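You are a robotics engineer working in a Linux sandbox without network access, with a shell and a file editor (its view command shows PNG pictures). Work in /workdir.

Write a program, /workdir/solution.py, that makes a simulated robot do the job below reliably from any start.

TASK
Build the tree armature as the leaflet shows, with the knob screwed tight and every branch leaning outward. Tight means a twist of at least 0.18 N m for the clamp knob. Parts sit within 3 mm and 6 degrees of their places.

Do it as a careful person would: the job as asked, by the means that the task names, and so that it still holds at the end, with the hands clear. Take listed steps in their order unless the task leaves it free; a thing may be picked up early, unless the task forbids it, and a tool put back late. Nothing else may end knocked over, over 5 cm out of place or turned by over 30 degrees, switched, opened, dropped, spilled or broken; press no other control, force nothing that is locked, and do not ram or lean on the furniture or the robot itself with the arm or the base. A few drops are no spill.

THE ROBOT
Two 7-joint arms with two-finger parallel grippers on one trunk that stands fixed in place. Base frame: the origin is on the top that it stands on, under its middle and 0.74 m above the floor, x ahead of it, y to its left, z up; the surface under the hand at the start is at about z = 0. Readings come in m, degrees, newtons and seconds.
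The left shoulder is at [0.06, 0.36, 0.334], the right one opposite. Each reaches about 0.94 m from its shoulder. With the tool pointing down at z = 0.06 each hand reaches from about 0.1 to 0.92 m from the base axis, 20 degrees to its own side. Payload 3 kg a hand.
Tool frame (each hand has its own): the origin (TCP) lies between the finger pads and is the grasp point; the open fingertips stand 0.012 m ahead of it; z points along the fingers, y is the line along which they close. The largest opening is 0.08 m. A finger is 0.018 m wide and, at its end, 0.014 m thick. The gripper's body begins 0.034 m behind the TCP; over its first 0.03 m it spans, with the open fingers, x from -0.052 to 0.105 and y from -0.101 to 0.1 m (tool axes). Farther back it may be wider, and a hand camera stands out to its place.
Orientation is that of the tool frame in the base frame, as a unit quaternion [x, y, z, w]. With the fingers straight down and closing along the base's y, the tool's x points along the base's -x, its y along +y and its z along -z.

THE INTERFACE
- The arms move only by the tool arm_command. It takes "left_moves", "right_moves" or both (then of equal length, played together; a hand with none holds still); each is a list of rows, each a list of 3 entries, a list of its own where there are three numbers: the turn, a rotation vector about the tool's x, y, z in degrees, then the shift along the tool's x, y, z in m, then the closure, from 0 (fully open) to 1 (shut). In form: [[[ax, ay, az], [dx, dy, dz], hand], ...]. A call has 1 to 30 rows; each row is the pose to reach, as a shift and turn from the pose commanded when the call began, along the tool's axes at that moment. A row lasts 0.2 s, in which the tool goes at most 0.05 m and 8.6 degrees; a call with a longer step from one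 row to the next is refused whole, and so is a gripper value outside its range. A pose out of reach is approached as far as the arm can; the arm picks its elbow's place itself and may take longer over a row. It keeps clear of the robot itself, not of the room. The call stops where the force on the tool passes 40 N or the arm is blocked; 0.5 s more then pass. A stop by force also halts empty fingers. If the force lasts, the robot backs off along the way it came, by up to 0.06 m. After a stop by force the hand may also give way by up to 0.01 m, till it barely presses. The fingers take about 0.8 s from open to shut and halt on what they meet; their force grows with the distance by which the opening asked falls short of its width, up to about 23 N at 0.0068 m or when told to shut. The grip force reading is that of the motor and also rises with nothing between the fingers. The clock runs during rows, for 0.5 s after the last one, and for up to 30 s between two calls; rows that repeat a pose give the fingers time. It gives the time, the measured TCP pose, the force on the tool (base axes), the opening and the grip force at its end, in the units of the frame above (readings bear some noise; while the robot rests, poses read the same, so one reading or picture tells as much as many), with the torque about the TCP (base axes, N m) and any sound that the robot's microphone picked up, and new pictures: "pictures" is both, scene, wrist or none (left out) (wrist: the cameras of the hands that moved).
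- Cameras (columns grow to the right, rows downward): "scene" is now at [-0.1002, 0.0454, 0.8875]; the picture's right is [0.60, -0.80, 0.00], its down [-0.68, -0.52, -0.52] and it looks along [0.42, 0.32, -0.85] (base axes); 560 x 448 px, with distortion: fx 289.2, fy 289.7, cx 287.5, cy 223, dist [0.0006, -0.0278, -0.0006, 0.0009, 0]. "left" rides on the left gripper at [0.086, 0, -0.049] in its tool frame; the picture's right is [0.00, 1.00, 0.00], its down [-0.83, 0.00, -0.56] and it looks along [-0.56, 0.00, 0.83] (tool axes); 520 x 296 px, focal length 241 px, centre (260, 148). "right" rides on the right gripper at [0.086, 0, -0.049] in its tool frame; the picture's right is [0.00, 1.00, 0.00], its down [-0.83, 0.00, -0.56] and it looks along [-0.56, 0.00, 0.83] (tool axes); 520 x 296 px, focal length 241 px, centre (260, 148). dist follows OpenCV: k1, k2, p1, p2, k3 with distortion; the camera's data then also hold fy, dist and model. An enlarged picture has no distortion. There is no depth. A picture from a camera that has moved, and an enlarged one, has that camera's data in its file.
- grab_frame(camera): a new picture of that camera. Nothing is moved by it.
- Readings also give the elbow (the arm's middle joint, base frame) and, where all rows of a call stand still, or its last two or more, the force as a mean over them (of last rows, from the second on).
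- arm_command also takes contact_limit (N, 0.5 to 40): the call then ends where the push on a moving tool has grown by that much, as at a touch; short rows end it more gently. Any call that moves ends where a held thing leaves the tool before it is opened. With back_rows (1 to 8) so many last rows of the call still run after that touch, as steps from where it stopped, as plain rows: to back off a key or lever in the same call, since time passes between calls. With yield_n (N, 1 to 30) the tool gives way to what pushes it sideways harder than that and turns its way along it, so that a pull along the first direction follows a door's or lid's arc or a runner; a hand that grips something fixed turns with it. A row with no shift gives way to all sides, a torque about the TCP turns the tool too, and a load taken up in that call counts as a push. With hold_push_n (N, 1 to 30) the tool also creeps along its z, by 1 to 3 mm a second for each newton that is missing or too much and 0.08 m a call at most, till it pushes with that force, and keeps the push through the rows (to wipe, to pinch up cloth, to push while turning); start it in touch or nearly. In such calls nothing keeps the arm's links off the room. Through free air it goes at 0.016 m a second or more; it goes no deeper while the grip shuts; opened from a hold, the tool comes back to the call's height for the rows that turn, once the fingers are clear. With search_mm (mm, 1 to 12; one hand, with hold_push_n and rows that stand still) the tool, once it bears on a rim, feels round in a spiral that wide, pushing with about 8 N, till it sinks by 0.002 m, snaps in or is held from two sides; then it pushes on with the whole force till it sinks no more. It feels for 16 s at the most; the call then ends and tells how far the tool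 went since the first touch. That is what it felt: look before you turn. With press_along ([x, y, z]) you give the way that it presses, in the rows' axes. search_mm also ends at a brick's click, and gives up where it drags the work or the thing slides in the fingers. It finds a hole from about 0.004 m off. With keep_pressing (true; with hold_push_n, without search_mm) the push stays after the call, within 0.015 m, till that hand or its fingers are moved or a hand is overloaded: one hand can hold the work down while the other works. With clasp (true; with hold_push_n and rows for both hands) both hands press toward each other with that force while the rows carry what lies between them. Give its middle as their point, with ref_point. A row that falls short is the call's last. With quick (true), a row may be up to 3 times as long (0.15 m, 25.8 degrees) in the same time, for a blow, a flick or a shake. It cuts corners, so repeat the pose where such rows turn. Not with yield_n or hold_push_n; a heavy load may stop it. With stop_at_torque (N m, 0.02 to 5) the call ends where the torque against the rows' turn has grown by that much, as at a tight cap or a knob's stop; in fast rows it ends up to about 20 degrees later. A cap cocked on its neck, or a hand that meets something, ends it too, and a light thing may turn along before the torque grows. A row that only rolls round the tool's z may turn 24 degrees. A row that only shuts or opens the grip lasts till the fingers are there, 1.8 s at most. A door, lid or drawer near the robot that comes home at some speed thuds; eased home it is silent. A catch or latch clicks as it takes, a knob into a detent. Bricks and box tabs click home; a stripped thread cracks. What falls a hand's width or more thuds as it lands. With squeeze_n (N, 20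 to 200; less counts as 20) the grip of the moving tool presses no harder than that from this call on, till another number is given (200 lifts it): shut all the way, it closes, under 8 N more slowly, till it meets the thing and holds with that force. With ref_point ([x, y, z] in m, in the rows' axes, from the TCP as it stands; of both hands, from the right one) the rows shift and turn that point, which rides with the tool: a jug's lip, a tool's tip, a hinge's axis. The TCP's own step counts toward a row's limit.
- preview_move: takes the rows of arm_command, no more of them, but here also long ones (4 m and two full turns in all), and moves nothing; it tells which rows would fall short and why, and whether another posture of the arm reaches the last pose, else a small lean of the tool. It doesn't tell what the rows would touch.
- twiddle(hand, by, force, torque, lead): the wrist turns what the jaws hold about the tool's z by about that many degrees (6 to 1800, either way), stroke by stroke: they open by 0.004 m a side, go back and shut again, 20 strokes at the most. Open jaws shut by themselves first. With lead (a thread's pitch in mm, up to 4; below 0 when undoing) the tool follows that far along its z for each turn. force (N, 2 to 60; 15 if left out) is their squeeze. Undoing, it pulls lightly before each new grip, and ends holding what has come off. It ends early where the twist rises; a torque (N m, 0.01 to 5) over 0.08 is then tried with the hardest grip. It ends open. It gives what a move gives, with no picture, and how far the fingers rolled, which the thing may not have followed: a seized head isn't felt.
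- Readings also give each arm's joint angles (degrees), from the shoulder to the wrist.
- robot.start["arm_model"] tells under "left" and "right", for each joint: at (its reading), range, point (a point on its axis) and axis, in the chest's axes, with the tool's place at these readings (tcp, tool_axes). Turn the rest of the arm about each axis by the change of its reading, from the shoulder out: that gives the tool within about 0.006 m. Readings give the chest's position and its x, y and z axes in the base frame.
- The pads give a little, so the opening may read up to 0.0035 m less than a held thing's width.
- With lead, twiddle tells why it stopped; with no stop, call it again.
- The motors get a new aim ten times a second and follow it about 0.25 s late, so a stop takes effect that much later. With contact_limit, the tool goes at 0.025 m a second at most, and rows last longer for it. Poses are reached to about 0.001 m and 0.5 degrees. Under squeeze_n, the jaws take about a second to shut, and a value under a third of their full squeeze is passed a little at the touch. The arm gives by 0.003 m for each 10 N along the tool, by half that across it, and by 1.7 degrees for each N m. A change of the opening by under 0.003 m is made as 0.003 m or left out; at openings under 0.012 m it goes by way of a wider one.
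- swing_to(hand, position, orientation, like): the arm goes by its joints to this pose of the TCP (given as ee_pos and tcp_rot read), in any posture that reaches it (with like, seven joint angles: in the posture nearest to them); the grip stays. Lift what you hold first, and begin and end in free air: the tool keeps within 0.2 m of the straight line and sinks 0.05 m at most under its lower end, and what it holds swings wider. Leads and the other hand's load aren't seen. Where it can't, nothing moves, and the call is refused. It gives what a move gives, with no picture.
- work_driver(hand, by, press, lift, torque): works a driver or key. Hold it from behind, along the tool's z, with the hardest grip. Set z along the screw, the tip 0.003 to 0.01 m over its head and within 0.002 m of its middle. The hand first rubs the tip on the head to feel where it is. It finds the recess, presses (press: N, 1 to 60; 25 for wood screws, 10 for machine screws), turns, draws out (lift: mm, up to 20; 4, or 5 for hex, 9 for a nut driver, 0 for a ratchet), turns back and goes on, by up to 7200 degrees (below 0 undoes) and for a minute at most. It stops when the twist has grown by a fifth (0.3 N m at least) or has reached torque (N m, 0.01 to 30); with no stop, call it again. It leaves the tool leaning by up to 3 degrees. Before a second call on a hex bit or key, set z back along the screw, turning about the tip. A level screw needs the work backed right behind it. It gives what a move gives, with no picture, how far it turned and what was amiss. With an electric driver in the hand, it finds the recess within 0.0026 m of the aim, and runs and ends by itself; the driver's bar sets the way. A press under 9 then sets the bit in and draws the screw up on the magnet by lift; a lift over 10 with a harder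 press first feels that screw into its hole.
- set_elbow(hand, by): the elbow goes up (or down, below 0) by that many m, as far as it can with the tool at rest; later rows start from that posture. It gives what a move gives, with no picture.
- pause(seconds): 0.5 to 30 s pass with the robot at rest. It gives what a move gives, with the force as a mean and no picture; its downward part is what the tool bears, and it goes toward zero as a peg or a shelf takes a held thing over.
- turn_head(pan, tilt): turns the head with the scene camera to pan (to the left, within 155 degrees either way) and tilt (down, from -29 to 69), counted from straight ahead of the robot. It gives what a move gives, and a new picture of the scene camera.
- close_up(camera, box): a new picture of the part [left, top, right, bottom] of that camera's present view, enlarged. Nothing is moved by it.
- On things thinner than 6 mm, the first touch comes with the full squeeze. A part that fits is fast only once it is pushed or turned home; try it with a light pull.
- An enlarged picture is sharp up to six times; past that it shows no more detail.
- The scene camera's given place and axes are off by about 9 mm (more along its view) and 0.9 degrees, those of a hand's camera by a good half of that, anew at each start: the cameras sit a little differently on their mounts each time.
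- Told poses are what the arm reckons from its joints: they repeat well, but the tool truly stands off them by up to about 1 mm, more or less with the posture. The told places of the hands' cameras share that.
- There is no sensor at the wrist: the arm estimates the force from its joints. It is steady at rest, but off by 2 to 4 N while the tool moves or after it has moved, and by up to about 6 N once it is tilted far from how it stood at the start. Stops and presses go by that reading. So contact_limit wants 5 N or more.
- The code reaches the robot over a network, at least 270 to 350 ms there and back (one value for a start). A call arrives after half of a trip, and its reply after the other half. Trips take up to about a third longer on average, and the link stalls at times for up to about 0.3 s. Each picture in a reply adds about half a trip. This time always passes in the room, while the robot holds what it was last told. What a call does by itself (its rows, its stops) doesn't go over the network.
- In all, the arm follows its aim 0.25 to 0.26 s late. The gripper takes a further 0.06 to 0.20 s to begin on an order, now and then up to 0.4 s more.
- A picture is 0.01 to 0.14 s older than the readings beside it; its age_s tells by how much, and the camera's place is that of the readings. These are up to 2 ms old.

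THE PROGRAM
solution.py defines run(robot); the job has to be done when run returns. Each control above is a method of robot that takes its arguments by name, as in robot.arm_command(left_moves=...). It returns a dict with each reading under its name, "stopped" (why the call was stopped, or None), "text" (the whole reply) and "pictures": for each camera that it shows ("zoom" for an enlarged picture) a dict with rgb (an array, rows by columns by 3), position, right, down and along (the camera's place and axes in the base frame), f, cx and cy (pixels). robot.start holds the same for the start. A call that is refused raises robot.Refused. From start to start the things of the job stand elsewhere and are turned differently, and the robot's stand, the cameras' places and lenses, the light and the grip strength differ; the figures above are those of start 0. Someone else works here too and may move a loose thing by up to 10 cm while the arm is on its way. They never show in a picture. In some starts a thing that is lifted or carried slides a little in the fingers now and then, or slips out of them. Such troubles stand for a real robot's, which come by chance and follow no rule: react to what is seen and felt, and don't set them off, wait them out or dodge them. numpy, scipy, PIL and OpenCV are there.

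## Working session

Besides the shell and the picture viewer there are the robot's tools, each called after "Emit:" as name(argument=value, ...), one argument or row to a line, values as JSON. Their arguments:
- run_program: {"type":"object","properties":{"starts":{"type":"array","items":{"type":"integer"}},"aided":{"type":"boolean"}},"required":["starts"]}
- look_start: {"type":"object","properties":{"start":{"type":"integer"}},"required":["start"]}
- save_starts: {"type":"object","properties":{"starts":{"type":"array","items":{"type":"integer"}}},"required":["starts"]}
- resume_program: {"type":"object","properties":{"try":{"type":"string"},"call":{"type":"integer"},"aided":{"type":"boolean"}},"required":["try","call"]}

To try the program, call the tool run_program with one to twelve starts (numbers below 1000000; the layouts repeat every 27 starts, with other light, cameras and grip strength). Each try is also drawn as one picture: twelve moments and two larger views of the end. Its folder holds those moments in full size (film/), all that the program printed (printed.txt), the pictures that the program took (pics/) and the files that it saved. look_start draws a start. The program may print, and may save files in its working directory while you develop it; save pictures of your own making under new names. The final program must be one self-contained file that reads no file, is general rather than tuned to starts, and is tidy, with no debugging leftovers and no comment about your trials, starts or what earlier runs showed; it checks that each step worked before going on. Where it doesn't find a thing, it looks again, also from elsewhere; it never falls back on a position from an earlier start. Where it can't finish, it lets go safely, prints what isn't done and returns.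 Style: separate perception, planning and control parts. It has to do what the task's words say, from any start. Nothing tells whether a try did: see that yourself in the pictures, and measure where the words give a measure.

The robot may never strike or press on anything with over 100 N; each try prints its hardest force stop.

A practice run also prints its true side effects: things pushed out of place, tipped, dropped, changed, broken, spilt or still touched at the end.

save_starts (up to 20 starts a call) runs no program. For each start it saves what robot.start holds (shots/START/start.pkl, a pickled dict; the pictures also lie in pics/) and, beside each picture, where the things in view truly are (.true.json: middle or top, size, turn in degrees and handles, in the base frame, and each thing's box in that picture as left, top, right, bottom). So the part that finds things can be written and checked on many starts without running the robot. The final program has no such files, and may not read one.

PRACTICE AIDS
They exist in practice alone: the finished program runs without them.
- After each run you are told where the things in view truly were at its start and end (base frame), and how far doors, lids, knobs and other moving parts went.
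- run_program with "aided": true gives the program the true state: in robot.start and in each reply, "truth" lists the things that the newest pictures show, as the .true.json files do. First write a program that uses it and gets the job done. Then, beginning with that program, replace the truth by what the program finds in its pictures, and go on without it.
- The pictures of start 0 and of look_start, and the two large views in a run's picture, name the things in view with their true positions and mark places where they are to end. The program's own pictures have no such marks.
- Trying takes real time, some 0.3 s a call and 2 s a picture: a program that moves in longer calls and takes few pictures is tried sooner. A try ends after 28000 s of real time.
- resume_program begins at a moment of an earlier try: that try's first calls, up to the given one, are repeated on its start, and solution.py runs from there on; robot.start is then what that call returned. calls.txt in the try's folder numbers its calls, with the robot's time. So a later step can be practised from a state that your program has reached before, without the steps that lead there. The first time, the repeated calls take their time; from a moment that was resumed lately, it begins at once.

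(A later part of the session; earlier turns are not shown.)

```bash
cd /workdir; cat src/d2_planner.py
```

```text
TILTS = (0, 15, -15, 30, -30, 42, 52)
HOVER = 80
COST_LIMIT = 30
TRAVEL_HEIGHT = 305
TABLE = Thing('table', Kind(Shape()), None, np.eye(4))
HEAD_POLE = np.array([(0, 0, z, 70) for z in range(0, 900, 80)])
HAND_BODY = np.array([*((x, y, -45, 11) for x in (-11, 11) for y in range(-90, 91, 12)),
                      *((0, y, z, 25) for y in range(-78, 79, 26) for z in (-65, -90)),
                      (87, 0, -49, 19), (55, 0, -75, 12), (-38, 0, -48, 15), (-37, 0, -63, 16), (-37, 0, -80, 16),
                      (0, 0, -135, 50), (0, 0, -200, 55), (0, 0, -250, 55)])
FINGER = ((4, 8), (10, 8), (4, 0), (10, 0), (11, -8), (4, -12), (15, -16), (19, -24), (6, -24), (22, -30))


def placed(pose, balls):
    return np.c_[apply(pose, balls[:, :3]), balls[:, 3]]


def hand_balls(tool, opening):
    """Balls (centre and radius) that fill a gripper with its fingers, camera and wrist."""
    fingers = [(x, side * (opening / 2 + out), z, 4) for side in (1, -1) for out, z in FINGER for x in (-5, 5)]
    return placed(tool, np.vstack([fingers, HAND_BODY]))


def link_balls(kinematics, postures):
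    """Balls that fill the upper arm and the forearm, for each posture. The wrist bulges towards the other arm."""
    joints, axes, _ = kinematics.forward(postures)
    shoulder, elbow, wrist = joints[:, 0], joints[:, 3], joints[:, 4]
    upper, fore = (axes[:, i] * ((elbow - end) * axes[:, i]).sum(1)[:, None] for i, end in ((2, shoulder), (4, wrist)))
    inward = -np.sign(kinematics.shoulder[1]) * axes[:, 5]
    balls = [(shoulder + 0.5 * upper, 70), (shoulder + 0.85 * upper, 75),
             (elbow + 55 * axes[:, 3], 68), (elbow - 55 * axes[:, 3], 68),
             *((wrist + share * fore, 70) for share in (0, 0.45, 0.65, 0.85)),
             *((wrist + share * fore + side * inward, 60) for share, side in ((0, 78), (0.15, 70), (0.3, 45)))]
    return np.stack([np.c_[centres, np.full(len(centres), radius)] for centres, radius in balls], 1)


def base_balls(kinematics):
    x, y, z = kinematics.shoulder
    return np.array([(x, y, 50, 95), (x, y, 130, 78), (x, y, 220, 85), (x, y, z, 130)])


def ball_gaps(balls, others):
    """How far each ball is from the nearest of the other balls."""
    return (np.linalg.norm(balls[:, None, :3] - others[:, :3], axis=2) - others[:, 3]).min(1) - balls[:, 3]


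def thing_gaps(balls, things):
    """How far each ball is from the nearest of the things."""
    gaps = np.full(len(balls), np.inf)
    for thing in things:
        near = np.linalg.norm(balls[:, :3] - thing.middle, axis=1) < thing.shape.radius + balls[:, 3] + 30
        if near.any():
            gaps[near] = np.minimum(gaps[near], thing.gap(balls[near, :3]))
    return gaps - balls[:, 3]


def lowest(balls):
    return (balls[..., 2] - balls[..., 3]).min(-1)


def farthest(balls):
    return (balls[..., 0] + balls[..., 3]).max(-1)


def crowding(gap, wanted):
    """The price of a gap that is smaller than wanted. It rises steeply where the oversize balls touch."""
    return np.where(gap > -2, 4 * np.maximum(1 - gap / wanted, 0) ** 2 + 5 * np.maximum(1 - gap, 0) ** 2, np.inf)


def table_grid(xs, ys):
    return level(np.array(list(itertools.product(xs, ys))), 0.0)


def outline_of(points):
    return cv2.convexHull(np.array(points, np.float32)[:, :2].round(1))[:, 0].astype(float)


def footprint(thing):
    """Points along a thing's outline, just above the table."""
    hull = outline_of(thing.corners)
    sides = [np.linspace(a, b, int(np.linalg.norm(b - a) / 12) + 2) for a, b in zip(hull, np.roll(hull, 1, 0))]
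    return level(np.vstack(sides), 8)


def turned(seat, step, span=360):
    return [turn(Z, angle) @ seat for angle in range(0, span, step)]


def rough_grips(rod):
    """Grips from above, anywhere along a rod, also aslant and however it leans. It will turn in them."""
    spine, width = apply(rod.pose, rod.kind.inside), rod.kind.grips[0].width
    grips = []
    for point, way in zip(spine, np.gradient(spine, axis=0)):
        yaw = np.degrees(np.arctan2(way[1], way[0]))
        for side, slant, height in itertools.product((0, 180), (0, 20, -20, 40, -40), (3, 15 - width / 2)):
            pose = inverse(rod.pose) @ pointing_down(*point + height * Z, yaw + side + slant)
            cost = np.linalg.norm(point - rod.middle) / 15 + abs(slant) / 5 + height / 4
            spread = width / 2 + 0.42 * abs(slant)
            grips.append(Grip(pose, width, cost, width + spread + 12, spread))
    return grips


def toppling(part, pose):
    """A pose on the table that is near to a pose. A branch on its back is rolled, so as to fall on its side."""
    if part.kind in (LONG_BRANCH, SHORT_BRANCH) and abs(pose[2, 1]) < 0.4:
        pose = turn(unit(np.cross(pose[:3, 1], Z)), 30) @ pose
    return raised(pose, -apply(pose, part.shape.corners)[:, 2].min())


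class Step:
    """A part's way onto its carrier.

    `seats` are its possible final poses in the carrier's frame. It can first touch at
    `entry` above the seat, is sighted from `view` above that and let go at `release`.
    If the seats are `ranked`, the first free one is preferred. If the step is `rough`,
    it doesn't matter how the part is gripped or how it ends.
    """

    def __init__(self, part, carrier, seats, entry, view, release=0, ranked=False, rough=False):
        self.part, self.carrier, self.seats, self.ranked, self.rough = part, carrier, seats, ranked, rough
        self.entry, self.hover, self.release = entry, entry + view, release

    def pose(self, seat, height):
        return self.carrier.pose @ raised(seat, height)

    def sighting(self, seat, grip):
        """The tool pose from which the camera sees the post past the part, or a hub's socket past the post.

        A branch that is held from the side may hang askew, and keeps its distance from the trunk.
        """
        camera_side, aside = grip.pose[:3, 0], (0, 0, 0)
        if self.carrier.kind is POST and lean(grip.pose) > 120:
            aside = -70 * max(camera_side[2], 0) * unit(camera_side * (1, 1, 0))
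        elif self.carrier.kind in (FOUR_WAY_HUB, TWO_WAY_HUB):
            aside = (12, 0, 0) if lean(grip.pose) < 145 else (2, 40, 0) if camera_side[0] < 0 else aside
        return self.pose(seat, self.hover) @ frame(aside) @ grip.pose

    def is_done(self):
        """Whether the part sits in a seat. Its turn counts only where the square fit leaves a choice."""
        errors = (inverse(self.pose(seat, 0)) @ self.part.pose for seat in self.seats)
        return any(np.linalg.norm(error[:3, 3]) < 3 and lean(error) < 6
                   and (self.part.kind.symmetry <= 90 or abs(heading(error)) < 20) for error in errors)

    def landings(self):
        """Where the part may end if it slips over its place: in a seat, or caught on the post's shoulder."""
        seats = self.seats[:4]
        if self.carrier.kind is POST:
            seats += turned(shift(z=141), 15, self.part.kind.symmetry)
        return [self.carrier.pose @ seat for seat in seats]


def trunk_steps(scene):
    """The leaflet's steps up to the knob, in their order. Each is worked out once the one before it is done."""
    def onto_post(part, height, seats=None):
        release = max(0, 127 - height - part.kind.grips[0].pose[2, 3])
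        return Step(part, scene.post, seats or turned(shift(z=height), 90), 153 - height, 50, release)

    yield Step(scene.post, scene.board, turned(shift(z=25), 90), 20, 30)
    for ring, height in zip(scene.rings, (24, 40, 56)):
        yield onto_post(ring, height)
    yield onto_post(scene.lower_hub, 72)
    yield onto_post(scene.spacer, 92)
    crosswise = [seat for seat in turned(shift(z=122), 90) if abs((scene.post.pose @ seat)[1, 0]) > 0.7]
    yield onto_post(scene.upper_hub, 122, crosswise)
    yield Step(scene.knob, scene.post, turned(shift(z=149.4), 30), 3.6, 40)


def branch_steps(branches, hub, radius):
    """The steps that fill a hub's sockets with branches that lean outward, the farthest socket first."""
    sockets = turned(shift(radius, 0, 3), 360 // len(branches))
    sockets.sort(key=lambda seat: -(hub.pose @ seat)[:3, 0] @ (1, 0.4, 0))
    return [Step(branch, hub, sockets, 17, 30, ranked=True) for branch in branches]


class Route:
    """A hand's way down to a goal: from a lookout at the travelling height by way of a hover."""

    def __init__(self, hand, goal=None, hover=None):
        self.hand, self.goal, self.hover = hand, goal, hover
        self.cost, self.lookout, self.posture, self.grip = np.inf, None, None, None


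class Planner:
    """Chooses hands, grips and postures that are within reach and clear of everything."""

    def __init__(self, scene, hands):
        self.scene, self.hands, self.failed = scene, hands, []
        self.fence, self.depth = (-np.inf, np.inf), np.inf
        self.parking, self.surroundings = {}, {hand: HEAD_POLE for hand in hands}
        for hand in hands:
            x, y, _ = hand.kinematics.shoulder
            self.parking[hand] = self.station(hand, pointing_down(x + 290, y + (280 if y > 0 else 30), 340, 180))
        for hand, other in itertools.permutations(hands):
            parked = self.parking[other]
            self.surroundings[hand] = np.vstack([HEAD_POLE, base_balls(other.kinematics), hand_balls(parked.goal, 80),
                                                 link_balls(other.kinematics, parked.posture)[0]])

    def fence_in(self):
        """Notes the room that the job's things take up. Beside it stand others, behind the leaflet is a wall."""
        corners = np.vstack([thing.corners for thing in self.scene.known()])
        self.fence = corners[:, 1].min() - 40, corners[:, 1].max() + 40
        self.depth = corners[:, 0].max() + (110 if self.scene.leaflet.pose is None else 15)

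    def overstep(self, hand, postures, margin=0):
        """How far an arm or its load is too low or too far out for travelling, in each posture."""
        body = hand_balls(np.eye(4), 80)
        if hand.load:
            corners = apply(hand.load.local, hand.load.shape.corners)
            body = np.vstack([body, np.c_[corners, np.zeros(len(corners))]])
        tools = hand.kinematics.forward(postures)[2]
        balls = np.hstack([[placed(tool, body) for tool in tools], link_balls(hand.kinematics, postures)])
        return np.maximum(np.maximum(TRAVEL_HEIGHT - 25 - lowest(balls), farthest(balls) - self.depth) + margin, 0)

    def can_swing(self, hand, *postures):
        """Whether an arm stays up and in on its way from each of these postures to the next."""
        overstep = self.overstep(hand, np.vstack([np.linspace(a, b, 20) for a, b in zip(postures, postures[1:])]))
        return overstep.max() < overstep[-1] + 5

    def stepping_stones(self, hand, end):
        """Postures that lead to another, each with the arm drawn in and up as far as need be; none if unsafe."""
        stones = []
        for posture in np.linspace(hand.posture, end, 7)[:-1]:
            postures = np.linspace(posture, np.r_[posture[0], -20, posture[2], 105, posture[4:]], 20)
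            stones.append(postures[self.overstep(hand, postures, 40).argmin()])
        return stones if self.can_swing(hand, *stones, end) else []

    def aloof(self, position):
        """The position moved out to a distance from the shoulders that leaves the arms room."""
        for hand in self.hands:
            outward = (position - hand.kinematics.shoulder) * (1, 1, 0)
            position = position + unit(outward) * max(0, 320 - np.linalg.norm(outward))
        return position

    def lookout(self, hand, pose, posture, hang):
        """The pose from which a hand travels: high up, with the wrist turned away from its limits."""
        arm, hang = hand.kinematics, max(hang, pose[2, 3] - lowest(hand_balls(pose, 80)))
        position = self.aloof(np.r_[pose[:2, 3], max(pose[2, 3], TRAVEL_HEIGHT + hang)])
        easing = np.clip(posture[6], arm.low[6] + 60, arm.high[6] - 60) - posture[6]
        return frame(position) @ turn(Z, easing * arm.roll_axis(pose)[2]) @ frame(rotation=pose[:3, :3])

    def stance(self, hand, pose, opening, things, before=None):
        """The cost of a tool pose, and the best posture for it that is akin to the one before."""
        arm, robot, balls = hand.kinematics, self.surroundings[hand], hand_balls(pose, opening)
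        cost = 2.5 * crowding(ball_gaps(balls, np.vstack([robot, base_balls(arm)])).min(), 30)
        cost += crowding(thing_gaps(balls, things).min(), 10) + crowding(self.depth - farthest(balls), 20)
        if np.isinf(cost) or lowest(balls) < 1 or not len(postures := arm.postures(pose)):
            return np.inf, None
        across = balls[balls[:, 2] < 150, 1]
        cost += (np.abs(across - np.clip(across, *self.fence)).max(initial=0) / 40) ** 2
        strain = arm.strain(postures) + (0 if before is None else (((postures - before) / 150) ** 2).sum(1))
        order = strain.argsort()[:30]
        links = link_balls(arm, postures[order]).reshape(-1, 4)
        gaps = np.min([ball_gaps(links, robot), thing_gaps(links, things), self.depth - farthest(links[:, None])], 0)
        strain = strain[order] + crowding(gaps.reshape(len(order), -1).min(1), 40)
        return cost + strain.min() / 2, postures[order[strain.argmin()]]

    def route(self, hand, goal, hover, opening, part=None, load=np.zeros((0, 3))):
        """Rates the way to a tool pose, with a load's points in the tool's frame, and picks the first posture."""
        route, things = Route(hand, goal, hover), self.scene.known(part)
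        total = sum(COST_LIMIT for failed in self.failed if failed.hand is hand
                    and np.abs(difference(failed.goal, goal)).max() < 10)

        def way():
            yield from (goal, hover)
            hang = hover[2, 3] - apply(hover, load)[:, 2].min(initial=hover[2, 3])
            route.lookout = self.lookout(hand, hover, route.posture, hang)
            yield from (between(hover, route.lookout, 0.5), route.lookout)

        for pose in way():
            cost, route.posture = self.stance(hand, pose, opening, things, route.posture)
            total += cost
            if np.isinf(total):
                return route
        balls = np.vstack([hand_balls(np.eye(4), opening), np.c_[load, np.zeros(len(load))]])
        swept = [placed(pose, balls) for pose in between(hover, route.lookout, np.linspace(0, 1, 14))]
        route.cost = float(total + crowding(thing_gaps(np.vstack(swept), things).min(), 8))
        return route

    def station(self, hand, pose):
        return self.route(hand, pose, pose, 80, hand.load)

    def reluctance(self, hand):
        """The price of using a hand that is parked or loaded."""
        return 2 * hand.is_near(self.parking[hand].goal) + 8 * (hand.load is not None)

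    def overlooking(self, point, yaw):
        """The best route to a pose from which a camera looks down on a point from one side."""
        pose = pointing_down(*point[:2], TRAVEL_HEIGHT + 15, yaw) @ shift(x=50) @ turn(Y, 15)
        pose[:3, 3] = self.aloof(np.minimum(pose[:3, 3], (520, np.inf, np.inf)))
        routes = [self.station(hand, pose) for hand in self.hands]
        return min(routes, key=lambda route: route.cost + self.reluctance(route.hand))

    def placing(self, hand, grip, step):
        """The best free seat for a part that is held by this grip, and the route to it."""
        part, opening = step.part, opening_for(grip.width)
        best, load = (None, Route(hand)), apply(inverse(grip.pose), part.shape.samples[::5, 0])
        for rank, seat in enumerate(self.scene.free(step.carrier, step.seats, part)):
            goal, above = (step.pose(seat, height) @ grip.pose for height in (step.release, step.hover))
            route = self.route(hand, goal, step.sighting(seat, grip), opening, part, load)
            route.cost += 5 * (step.ranked and rank > 0)
            if route.cost < best[1].cost:
                route.cost += self.brushing(goal, above, opening, part)
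            if route.cost < best[1].cost:
                best = seat, route
        return best

    def brushing(self, goal, hover, opening, *without):
        """The price of what a hand comes close to on its straight way from a hover to a goal."""
        balls, things = hand_balls(goal, opening), self.scene.known(*without)
        if lowest(balls) < 1 or thing_gaps(balls, things).min() < -1:
            return np.inf
        rise = np.r_[hover[:3, 3] - goal[:3, 3], 0]
        swept = np.vstack([balls + share * rise for share in np.linspace(0, 1, 11)])
        return crowding(thing_gaps(swept, things).min(), 3) / 2

    def picking(self, part, onward=None, tilts=TILTS, least=COST_LIMIT, rough=False):
        """The best route to a grip on a part, or None; `onward` rates what a hand then has to do."""
        grips = rough_grips(part) if rough else part.kind.grips
        grips = [grip.variant(tilt, narrow) for grip in grips for tilt in tilts for narrow in (False, True)]
        best = None
        for grip in sorted(grips, key=lambda grip: grip.cost):
            goal = part.pose @ grip.pose
            hover = frame(HOVER * unit(Z - goal[2, 1] * goal[:3, 1])) @ goal
            if grip.cost > least or lean(goal) < 115:
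                continue
            price = grip.cost + 10 * goal[2, 1] ** 2 + self.brushing(goal, hover, grip.opening)
            for hand in self.hands if price < least else ():
                route = self.route(hand, goal, hover, grip.opening, part)
                route.grip = grip
                cost = price + route.cost + 1.5 * (not hand.is_near(hover))
                if cost < least and onward:
                    cost += onward(hand, grip)
                if cost < least:
                    best, least = route, cost
        return best

    def delivering(self, step):
        """The best seat for a step's part as it is held now, and the route to it."""
        hand = step.part.carrier
        return self.placing(hand, Grip(inverse(step.part.local), hand.load_width), step)

    def carrying(self, step):
        """Rates a hand and a grip by how well they bring a step's part to its seat."""
        return lambda hand, grip: self.placing(hand, grip, step)[1].cost

    def dragging(self):
        """How to drag the board to where both arms reach it well: its lane, its shift and the
        parts in the way. None if there is nothing to be gained."""
        board, (left, right) = self.scene.board, (hand.kinematics.shoulder for hand in self.hands)
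        outlines = {thing: footprint(thing) for thing in self.scene.known(board) if not thing.carrier}
        shifts = table_grid(range(-260, 261, 10), range(-260, 261, 10))
        cramped = 400 - np.linalg.norm((board.pose[:3, 3] + shifts - left)[:, :2], axis=1)
        stretched = np.linalg.norm((board.pose[:3, 3] + shifts - right)[:, :2], axis=1) - 730
        costs = (np.maximum([cramped, stretched], 0) ** 2).sum(0) / 30 ** 2 + (shifts ** 2).sum(1) / 180 ** 2
        best, least = None, costs[len(costs) // 2] - 2
        for cost, offset in sorted(zip(costs, shifts), key=first):
            if cost > least:
                break
            swept = Shape().prism(outline_of([*board.corners, *(board.corners + offset)]), 0, 20, edges=())
            lane, in_the_way = Thing('lane', Kind(swept), None, np.eye(4)), []
            for thing, points in outlines.items():
                if lane.gap(points).min() < min(12, board.gap(points).min() - 0.5):
                    in_the_way.append(thing)
                    cost += 1.3 if thing.kind.grips else np.inf
                else:
                    cost += (max(25 - board.gap(points - offset).min(), 0) / 18) ** 2
            if cost < least:
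                best, least = (lane, offset, in_the_way), cost
        return best

    def pushing(self, hand, grip, offset):
        """Rates a grip for dragging the board. Along the pads, the socket would slide."""
        board = self.scene.board
        goal = frame(offset) @ board.pose @ grip.pose
        sliding = (unit(offset) @ goal[:3, 0]) ** 2
        return self.route(hand, goal, raised(goal, HOVER), grip.opening, board).cost + 3 * sliding

    def setting_down(self, part, *keep_clear, rough=False):
        """The step that puts a part on a free place among the job's things; if rough, to topple there."""
        spots = table_grid(range(160, 521, 20), range(0, 721, 20))
        room = np.min([thing.gap(spots + 8 * Z) for thing in [*self.scene.known(part), *keep_clear]], axis=0)
        room = np.minimum(room - part.shape.radius, 60)
        for hand in self.hands:
            room = np.minimum(room, np.linalg.norm((spots - hand.kinematics.shoulder)[:, :2], axis=1) / 3 - 50)
        pose = part.likely[0] if part.carrier in self.hands else part.pose
        rest = toppling(part, pose) if rough else part.kind.resting(pose)
        rest = shift(*-apply(rest, part.shape.middle)[:2]) @ rest
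        worth, seats = room - np.linalg.norm(spots - part.middle, axis=1) / (90 if rough else 30), []
        for _ in range(4):
            best = spots[worth.argmax()]
            if room[worth.argmax()] > 10:
                seats += [frame(best) @ seat for seat in turned(rest, 90 if lean(rest) < 45 else 45)]
            worth[np.linalg.norm(spots - best, axis=1) < 120] = -np.inf
        return Step(part, TABLE, seats, 0, HOVER, release=8, rough=rough)

    def relaying(self, part, onward):
        """The step that lays a part down anew, such that it can then be gripped for its way onward."""
        anywhere = self.setting_down(part)
        for least in (18, COST_LIMIT) if self.picking(part, self.carrying(anywhere)) else ():
            for seat in anywhere.seats:
                step, pose, part.pose = Step(part, TABLE, [seat], 0, HOVER, release=8), part.pose, seat
                handy = self.picking(part, onward, least=least)
                part.pose = pose
                if handy and self.picking(part, self.carrying(step)):
                    return step
        return None

    def shelving(self, branch):
        """The step that stands a fallen branch in the holder again, where it can be gripped from above."""
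        def room(seat):
            return min(other.gap(apply(holder.pose @ seat, branch.kind.inside)).min() for other in others)

        holder, others = self.scene.holder, self.scene.known(branch, self.scene.holder)
        slots = self.scene.free(holder, SLOTS, branch)
        seats = [slot @ turn(Z, angle) for slot in slots[:1] + slots[1:][-1:] for angle in range(0, 360, 90)]
        step = Step(branch, holder, [seat for seat in seats if room(seat) > 20], 17, 30)
        return step if self.picking(branch, self.carrying(step)) or self.relaying(branch, self.carrying(step)) else None

    def freeing(self, rod):
        """The step that takes a rod out of an awkward place, by any grip."""
        step = self.setting_down(rod, rough=True)
        return step if self.picking(rod, self.carrying(step), rough=True) else None

    def clearing(self, part):
        """The step that moves the nearest loose neighbour of a part to a free place."""
        loose = [thing for thing in self.scene.small_parts if thing.carrier is None and thing is not part]
        for thing in sorted(loose, key=lambda thing: distance(thing.pose, part.pose)):
            if distance(thing.pose, part.pose) < 200:
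                step = self.setting_down(thing, part)
                if self.picking(thing, self.carrying(step)):
                    return step
        return None
```

```bash
cd /workdir; cat src/c2_scene.py src/e_control.py
```

```text
def best_fit(view, kind, guess, slack, others, pivot=None):
    """Fits a loose thing; where its outline hides its turn, every turn is tried."""
    pivot = frame(apply(guess, kind.shape.middle)) if pivot is None else pivot
    if (kind not in RINGS and kind is not SPACER) or lean(guess) > 45:
        return fit([view], kind.shape, guess, slack, others, pivot)
    slack = np.r_[slack[:5], 6]
    matches = [fit([view], kind.shape, guess @ turn(Z, angle), slack, others, pivot) for angle in range(0, 90, 15)]
    return max(matches, key=lambda match: match.support)


def sightings_of(views, thing, slack, others, most):
    """Fits a thing in the views that show it best, and gives the sightings and their support."""
    def merit(view):
        shown = len(visible_samples(view, thing.shape, thing.pose, others)[0])
        return shown * view.scale(thing.middle) * unit(view.pose[:3, 3] - thing.middle)[2]

    merits = np.array([merit(view) for view in views])
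    chosen = [views[i] for i in np.argsort(-merits)[:most] if merits[i] > 0.2 * merits.max()]
    sightings = [(view, thing, best_fit(view, thing.kind, thing.pose, slack, others)) for view in chosen]
    sightings.sort(key=lambda sighting: -sighting[2].support)
    support = np.mean([match.support for _, _, match in sightings[:2]] or 0)
    return [s for s in sightings if s[2].support > 0.4 and distance(s[2].pose, sightings[0][2].pose) < 25], support


class Scene:
    """The things of the job, and where they are believed to be. What is `put_off` is not looked for."""

    def __init__(self):
        self.board, self.holder = Thing('board', BOARD), Thing('holder', HOLDER)
        self.leaflet, self.spacer, self.knob = Thing('leaflet', LEAFLET), Thing('spacer', SPACER), Thing('knob', KNOB)
        self.rings = [Thing(f'{size} ring', kind) for size, kind in zip(('large', 'medium', 'small'), RINGS)]
        self.lower_hub, self.upper_hub = Thing('four-way hub', FOUR_WAY_HUB), Thing('two-way hub', TWO_WAY_HUB)
        self.post = Thing('post', POST, self.holder, shift(116.3, -8.5, 5))
        slots = [slot @ shift(y=-0.5) @ turn(Z, 90) @ turn(Y, 3) for slot in SLOTS]
        self.long_branches = [Thing('long branch', LONG_BRANCH, self.holder, slot) for slot in slots[:4]]
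        self.short_branches = [Thing('short branch', SHORT_BRANCH, self.holder, slot) for slot in slots[4:]]
        self.small_parts = [*self.rings, self.lower_hub, self.upper_hub, self.spacer, self.knob]
        self.branches = self.long_branches + self.short_branches
        self.things = [self.board, self.leaflet, self.holder, *self.small_parts, self.post, *self.branches]
        self.put_off = set()

    def known(self, *without):
        return [thing for thing in self.things if thing.pose is not None and thing not in without]

    def missing(self):
        return [thing for thing in self.things if thing.local is None and thing not in self.put_off]

    def free(self, carrier, seats, part):
        """Those of a carrier's seats that no other part has taken."""
        taken = [thing.local for thing in self.known(part) if thing.carrier is carrier]
        return [seat for seat in seats if all(distance(seat, other) > 5 for other in taken)]

    def group(self, base):
        """A thing with all that it carries: the members, and their joint shape."""
        members, shape = [thing for thing in self.things if thing.rides_on(base)], Shape()
        for member in members:
            shape.join(member.shape, inverse(base.pose) @ member.pose)
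        return members, shape

    def identify(self, views, thing, least, error=3, most=4):
        """Finds a missing thing on the table, apart from the known ones. Gives its sightings, if any."""
        best, best_worth, others = [], 0, self.known(thing)
        free = [(score, pose) for score, pose in spot(views, thing.kind, others, 12)
                if all(other.gap([pose[:3, 3] + 8 * Z])[0] > 6 for other in others)]
        for score, pose in free[:4]:
            if score + 1 > best_worth:
                thing.pose = pose
                sightings, support = sightings_of(views, thing, error * ON_TABLE, self.known(thing), most)
                if support > least and score + support > best_worth:
                    best, best_worth = sightings, score + support
        thing.pose = best[0][2].pose if best else None
        if best and any(other.carrier is thing for other in self.things):
            self.orient(views, thing)
            best, _ = sightings_of(views, thing, ON_TABLE, self.known(thing), most)
        return best

    def orient(self, views, base):
        """Tells by what a thing carries which way round it stands."""
        members, shape = self.group(base)
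        matches = [fit(views, shape, pose, (6, 2, 0, 0, 0, 1), self.known(*members), pose)
                   for pose in (base.pose @ turn(Z, angle) for angle in range(0, 360, base.kind.symmetry))]
        base.pose = max(matches, key=lambda match: match.support).pose

    def doubt(self, views, part, pose):
        """What speaks against a fallen part's pose: its colour, its place, or that it was missed there."""
        others, kind = self.known(part), part.kind
        inside, outline = apply(pose, kind.inside), apply(pose, part.shape.samples[:, 0])
        coloured = np.sort([view.sample(view.colour(kind.colour), inside[None]).mean() for view in views])
        sunken = np.min([other.gap(inside) for other in others if other is not self.post], axis=0) < -1
        floating = min(outline[:, 2].min(), *(other.gap(outline).min() for other in others))
        strayed = np.linalg.norm((pose - part.missed_at[0])[:2, 3])
        return (0.4 * max(0.7 - coloured[-2:].mean(), 0) + 0.4 * sunken.mean() + max(strayed - 200, 0) / 2000
                + max(floating - 3, -outline[:, 2].min() - 2, 0) / 40 + 0.04 * (kind.settled(pose) is None)
                + 0.08 * min(sum(distance(pose, missed) < 8 for missed in part.missed_at), 2))

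    def weigh(self, views, part, guess):
        """The best pose of a fallen part round a guess, after its worth."""
        rated = [(match.support * (match.count > 0.4 * len(part.shape.samples)) - self.doubt(views, part, match.pose),
                  match.pose) for match in free_fits(views, part.kind, guess, self.known(part))]
        return max(rated, key=first)

    def recover(self, views, part, least):
        """Finds a part that has fallen or been moved, however and on whatever it lies."""
        others, kind, near = self.known(part), part.kind, part.missed_at[0][:3, 3]
        guesses = part.likely + part.missed_at
        for rest, ground in itertools.product(kind.rests, (0, 22)):
            guesses += [pose for _, pose in spot_outline(views, kind.shape, raised(rest, ground), near, others)]
        if part in self.small_parts:
            guesses += [pose @ turn(Z, angle) for _, pose in spot(views, kind, others, 2) for angle in (0, 45)]
        else:
            guesses += spot_rod(views, kind, near, others)
        rated = sorted((self.weigh(views, part, pose) for pose in guesses), key=first)
        rated += [self.weigh(views, part, pose) for _, pose in rated[-3:]]
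        best, pose = max(rated, key=first)
        if best > least:
            part.pose, part.views = pose, list(views)
            part.likely = [pose for worth, pose in sorted(rated, key=first)[-8:] if worth > best - 0.2]

    def reconsider(self, view, part):
        """Weighs the likely poses of a fallen part again, with one more view."""
        part.views.append(view)
        rivals = [pose for pose in part.likely if np.linalg.norm(apply(pose, part.shape.middle) - part.middle) < 30]
        _, part.pose = max((self.weigh(part.views, part, pose) for pose in [part.pose, *rivals]), key=first)

    def calibrate(self, views):
        """Finds all things in views from all round, and corrects the cameras' mounts by them."""
        for camera in {view.camera for view in views}:
            camera.white = table_colour([view for view in views if view.camera is camera])
        sightings = self.identify(views, self.board, 0.4, error=6, most=8)
        if sightings:
            adjust(sightings, [self.board])
            sightings, _ = sightings_of(views, self.board, 2 * ON_TABLE, [], 8)
        sightings += self.find(views, 0.4)
        sure = [sighting for sighting in sightings if sighting[1] is not self.leaflet]
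        if sure:
            adjust(sure, self.known())

    def find(self, views, least):
        """Looks for the missing things, and gives the sightings of those that stand as at first."""
        sightings = []
        for thing in self.missing():
            if not thing.missed_at or thing in (self.board, self.holder):
                sightings += self.identify(views, thing, least)
            elif len(views) > 2:
                self.recover(views, thing, least)
        return sightings

    def shows(self, view, thing):
        return len(visible_samples(view, thing.shape, thing.pose, self.known(thing))[0]) >= 30

    def refit(self, view, thing, slack, pivot=None, whole=False):
        """Corrects a thing's pose from a view, and tells whether the view bears it out."""
        members, shape = self.group(thing) if whole else ([thing], thing.shape)
        others, best, least = self.known(*members), None, 0
        for widening in (1, 2, 4):
            if thing is thing.root and not whole:
                match = best_fit(view, thing.kind, thing.pose, widening * slack, others, pivot)
            else:
                match = fit([view], shape, thing.pose, widening * slack, others, pivot)
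            if match.support > SURE and match.support - 0.08 * widening > least:
                best, least = match.pose, match.support - 0.08 * widening
            if least > 0.65:
                break
        if best is not None:
            thing.pose = best
        return best is not None

    def verify(self, view, thing):
        """Refits a thing with the freedom that its way of standing leaves it.

        The fit of a seated thing begins within the play of its seat, lest errors add up.
        """
        if thing.carrier is None:
            if thing.views:
                self.reconsider(view, thing)
            settled = thing.kind.settled(thing.pose)
            if settled is None:
                return self.refit(view, thing, SEATED_SLACK)
            thing.pose = settled
            return self.refit(view, thing, STANDING_SLACK, whole=thing is self.holder)
        thing.local = thing.seat @ nudge(np.clip(difference(thing.seat, thing.local), -PLAY, PLAY))
        if thing is self.post:
            return self.refit(view, thing, POST_SLACK, thing.pose @ shift(z=20), whole=True)
        return self.refit(view, thing, SEATED_SLACK)


# ------------------------------------------------------------------- control

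class Trouble(Exception):
    """Something didn't go as planned."""


class Blocked(Trouble):
    """An arm has met something, or the end of its reach."""


class Link:
    """The connection to the robot, with its latest readings. A refusal is told like a stop."""

    REFUSED = 'the call was refused'

    def __init__(self, robot):
        self.robot, self.reading = robot, robot.start

    def call(self, control, **arguments):
        try:
            reply = getattr(self.robot, control)(**arguments)
        except self.robot.Refused:
            reply = dict(self.robot.pause(seconds=0.5), stopped=self.REFUSED)
        if 'left_ee_pos' in reply:
            self.reading = reply
        return reply


class Hand:
    """One arm with its gripper and camera. `aim` is the pose that it was last told to reach."""

    def __init__(self, link, side):
        self.link, self.side = link, side
        self.kinematics = Kinematics(link.reading, side)
        self.camera = Camera(link.reading['pictures'][side], self.pose)
        self.aim, self.asked_opening = self.pose, 80
        self.load, self.load_width = None, 0

    @property
    def pose(self):
        position, rotation = (self.link.reading[self.side + name] for name in ('_ee_pos', '_tcp_rot'))
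        return frame(1000 * np.array(position), Rotation.from_quat(rotation).as_matrix())

    @property
    def opening(self):
        return 1000 * self.link.reading[self.side + '_grip_width']

    @property
    def posture(self):
        return np.array(self.link.reading[self.side + '_joint angles'])

    @property
    def hang(self):
        """How far the load hangs below the fingers."""
        return self.pose[2, 3] - self.load.corners[:, 2].min() if self.load else 0

    def is_near(self, pose, reach=60, angle=35):
        away = difference(self.pose, pose)
        return np.linalg.norm(away[:3]) < reach and np.linalg.norm(away[3:]) < angle

    def order(self, control, goal, **arguments):
        """Calls a control that is to end at a goal, and gives the reason if it was stopped."""
        stopped = self.link.call(control, **arguments).get('stopped')
        self.aim = goal if not stopped and self.is_near(goal, 3.5, 2) else self.pose
        if self.load and self.opening < self.load_width - 4:
            part, self.load = self.load, None
            part.lose()
            raise Trouble(f'the {part.name} has slipped out of the {self.side} hand')
        return stopped

    def rows(self, path):
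        steps = [difference(self.aim, pose) for pose in path]
        rows = [[step[3:].tolist(), (step[:3] / 1000).tolist(), 1 - self.asked_opening / 80] for step in steps]
        return {self.side + '_moves': rows}

    def can_follow(self, path):
        return 'fall short' not in self.link.call('preview_move', **self.rows(path))['text']

    def play(self, path, **options):
        return self.order('arm_command', path[-1], **self.rows(path), **options)

    def line(self, goal, stride):
        move = difference(self.aim, goal)
        count = int(max(np.linalg.norm(move[:3]) / stride, np.linalg.norm(move[3:]) / 7)) + 1
        return list(between(self.aim, goal, np.linspace(0, 1, min(count, 28) + 1)[1:]))

    def glide(self, goal, reach=5, angle=3):
        """Goes straight through free air, and comes to rest near the goal."""
        stopped = self.play(self.line(goal, 35) + [goal] * 2)
        if stopped or not self.is_near(goal, reach, angle):
            raise Blocked(f'the {self.side} hand did not get through: {stopped or "out of reach"}')

    def feel(self, goal, force=8):
        """Goes slowly, till it is there or meets something."""
        return self.play(self.line(goal, 5) + [goal], contact_limit=force)

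    def hop(self, goal, posture):
        """Goes by the joints, and tells whether it could."""
        stopped = self.order('swing_to', goal, hand=self.side, position=(goal[:3, 3] / 1000).tolist(),
                             orientation=Rotation.from_matrix(goal[:3, :3]).as_quat().tolist(), like=posture.tolist())
        if stopped not in (None, Link.REFUSED):
            raise Blocked(f'the {self.side} arm did not get through: {stopped}')
        return not stopped

    def raise_elbow(self):
        if abs(self.posture[2]) > 30:
            self.order('set_elbow', self.aim, hand=self.side, by=0.3)

    def set_jaws(self, opening):
        self.asked_opening = float(min(opening, 80))
        self.play([self.aim] * 3)

    def grasp(self, part, grip):
        """Shuts the jaws, and tells whether they have met something of the part's width."""
        self.set_jaws(0)
        if not -4.5 < self.opening - grip.width < 2.5 + grip.spread:
            return False
        part.missed_at, part.likely, part.views = [], [part.pose], []
        part.hand_to(self)
        self.load, self.load_width = part, min(self.opening, grip.width)
        return True

    def release(self, carrier, seat):
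        """Leaves the load in a seat, and draws the fingers back and up."""
        part, self.load = self.load, None
        part.put(carrier, seat)
        self.set_jaws(opening_for(self.opening + 1))
        if lean(self.aim) < 145:
            self.glide(self.aim @ shift(z=-20))
        self.glide(raised(self.aim, HOVER))

    def back_off(self):
        """Frees empty fingers of whatever they have shut on, and rises from among the things."""
        if not self.load and self.asked_opening == 0:
            self.set_jaws(self.opening + 15)
        if self.pose[2, 3] < TRAVEL_HEIGHT - 50:
            self.glide(raised(self.pose, HOVER), HOVER, 30)

    def screw(self, degrees, lead, torque):
        """Turns what is between the jaws clockwise, and tells whether it reached the torque."""
        stopped = self.order('twiddle', self.aim, hand=self.side, by=degrees, lead=lead, torque=torque)
        self.aim, self.asked_opening = self.pose, self.opening
        return 'torque asked' in (stopped or '')

    def look(self, points=None):
        """Takes a picture without distortion, enlarged round the points if any are given."""
        reply = self.link.call('close_up', camera=self.side, box=self.camera.box(self.pose, points))
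        if 'zoom' not in reply.get('pictures', ()):
            raise Trouble(f'the {self.side} camera gave no picture')
        return View(reply['pictures']['zoom'], self.camera, self.pose, self.opening)
```

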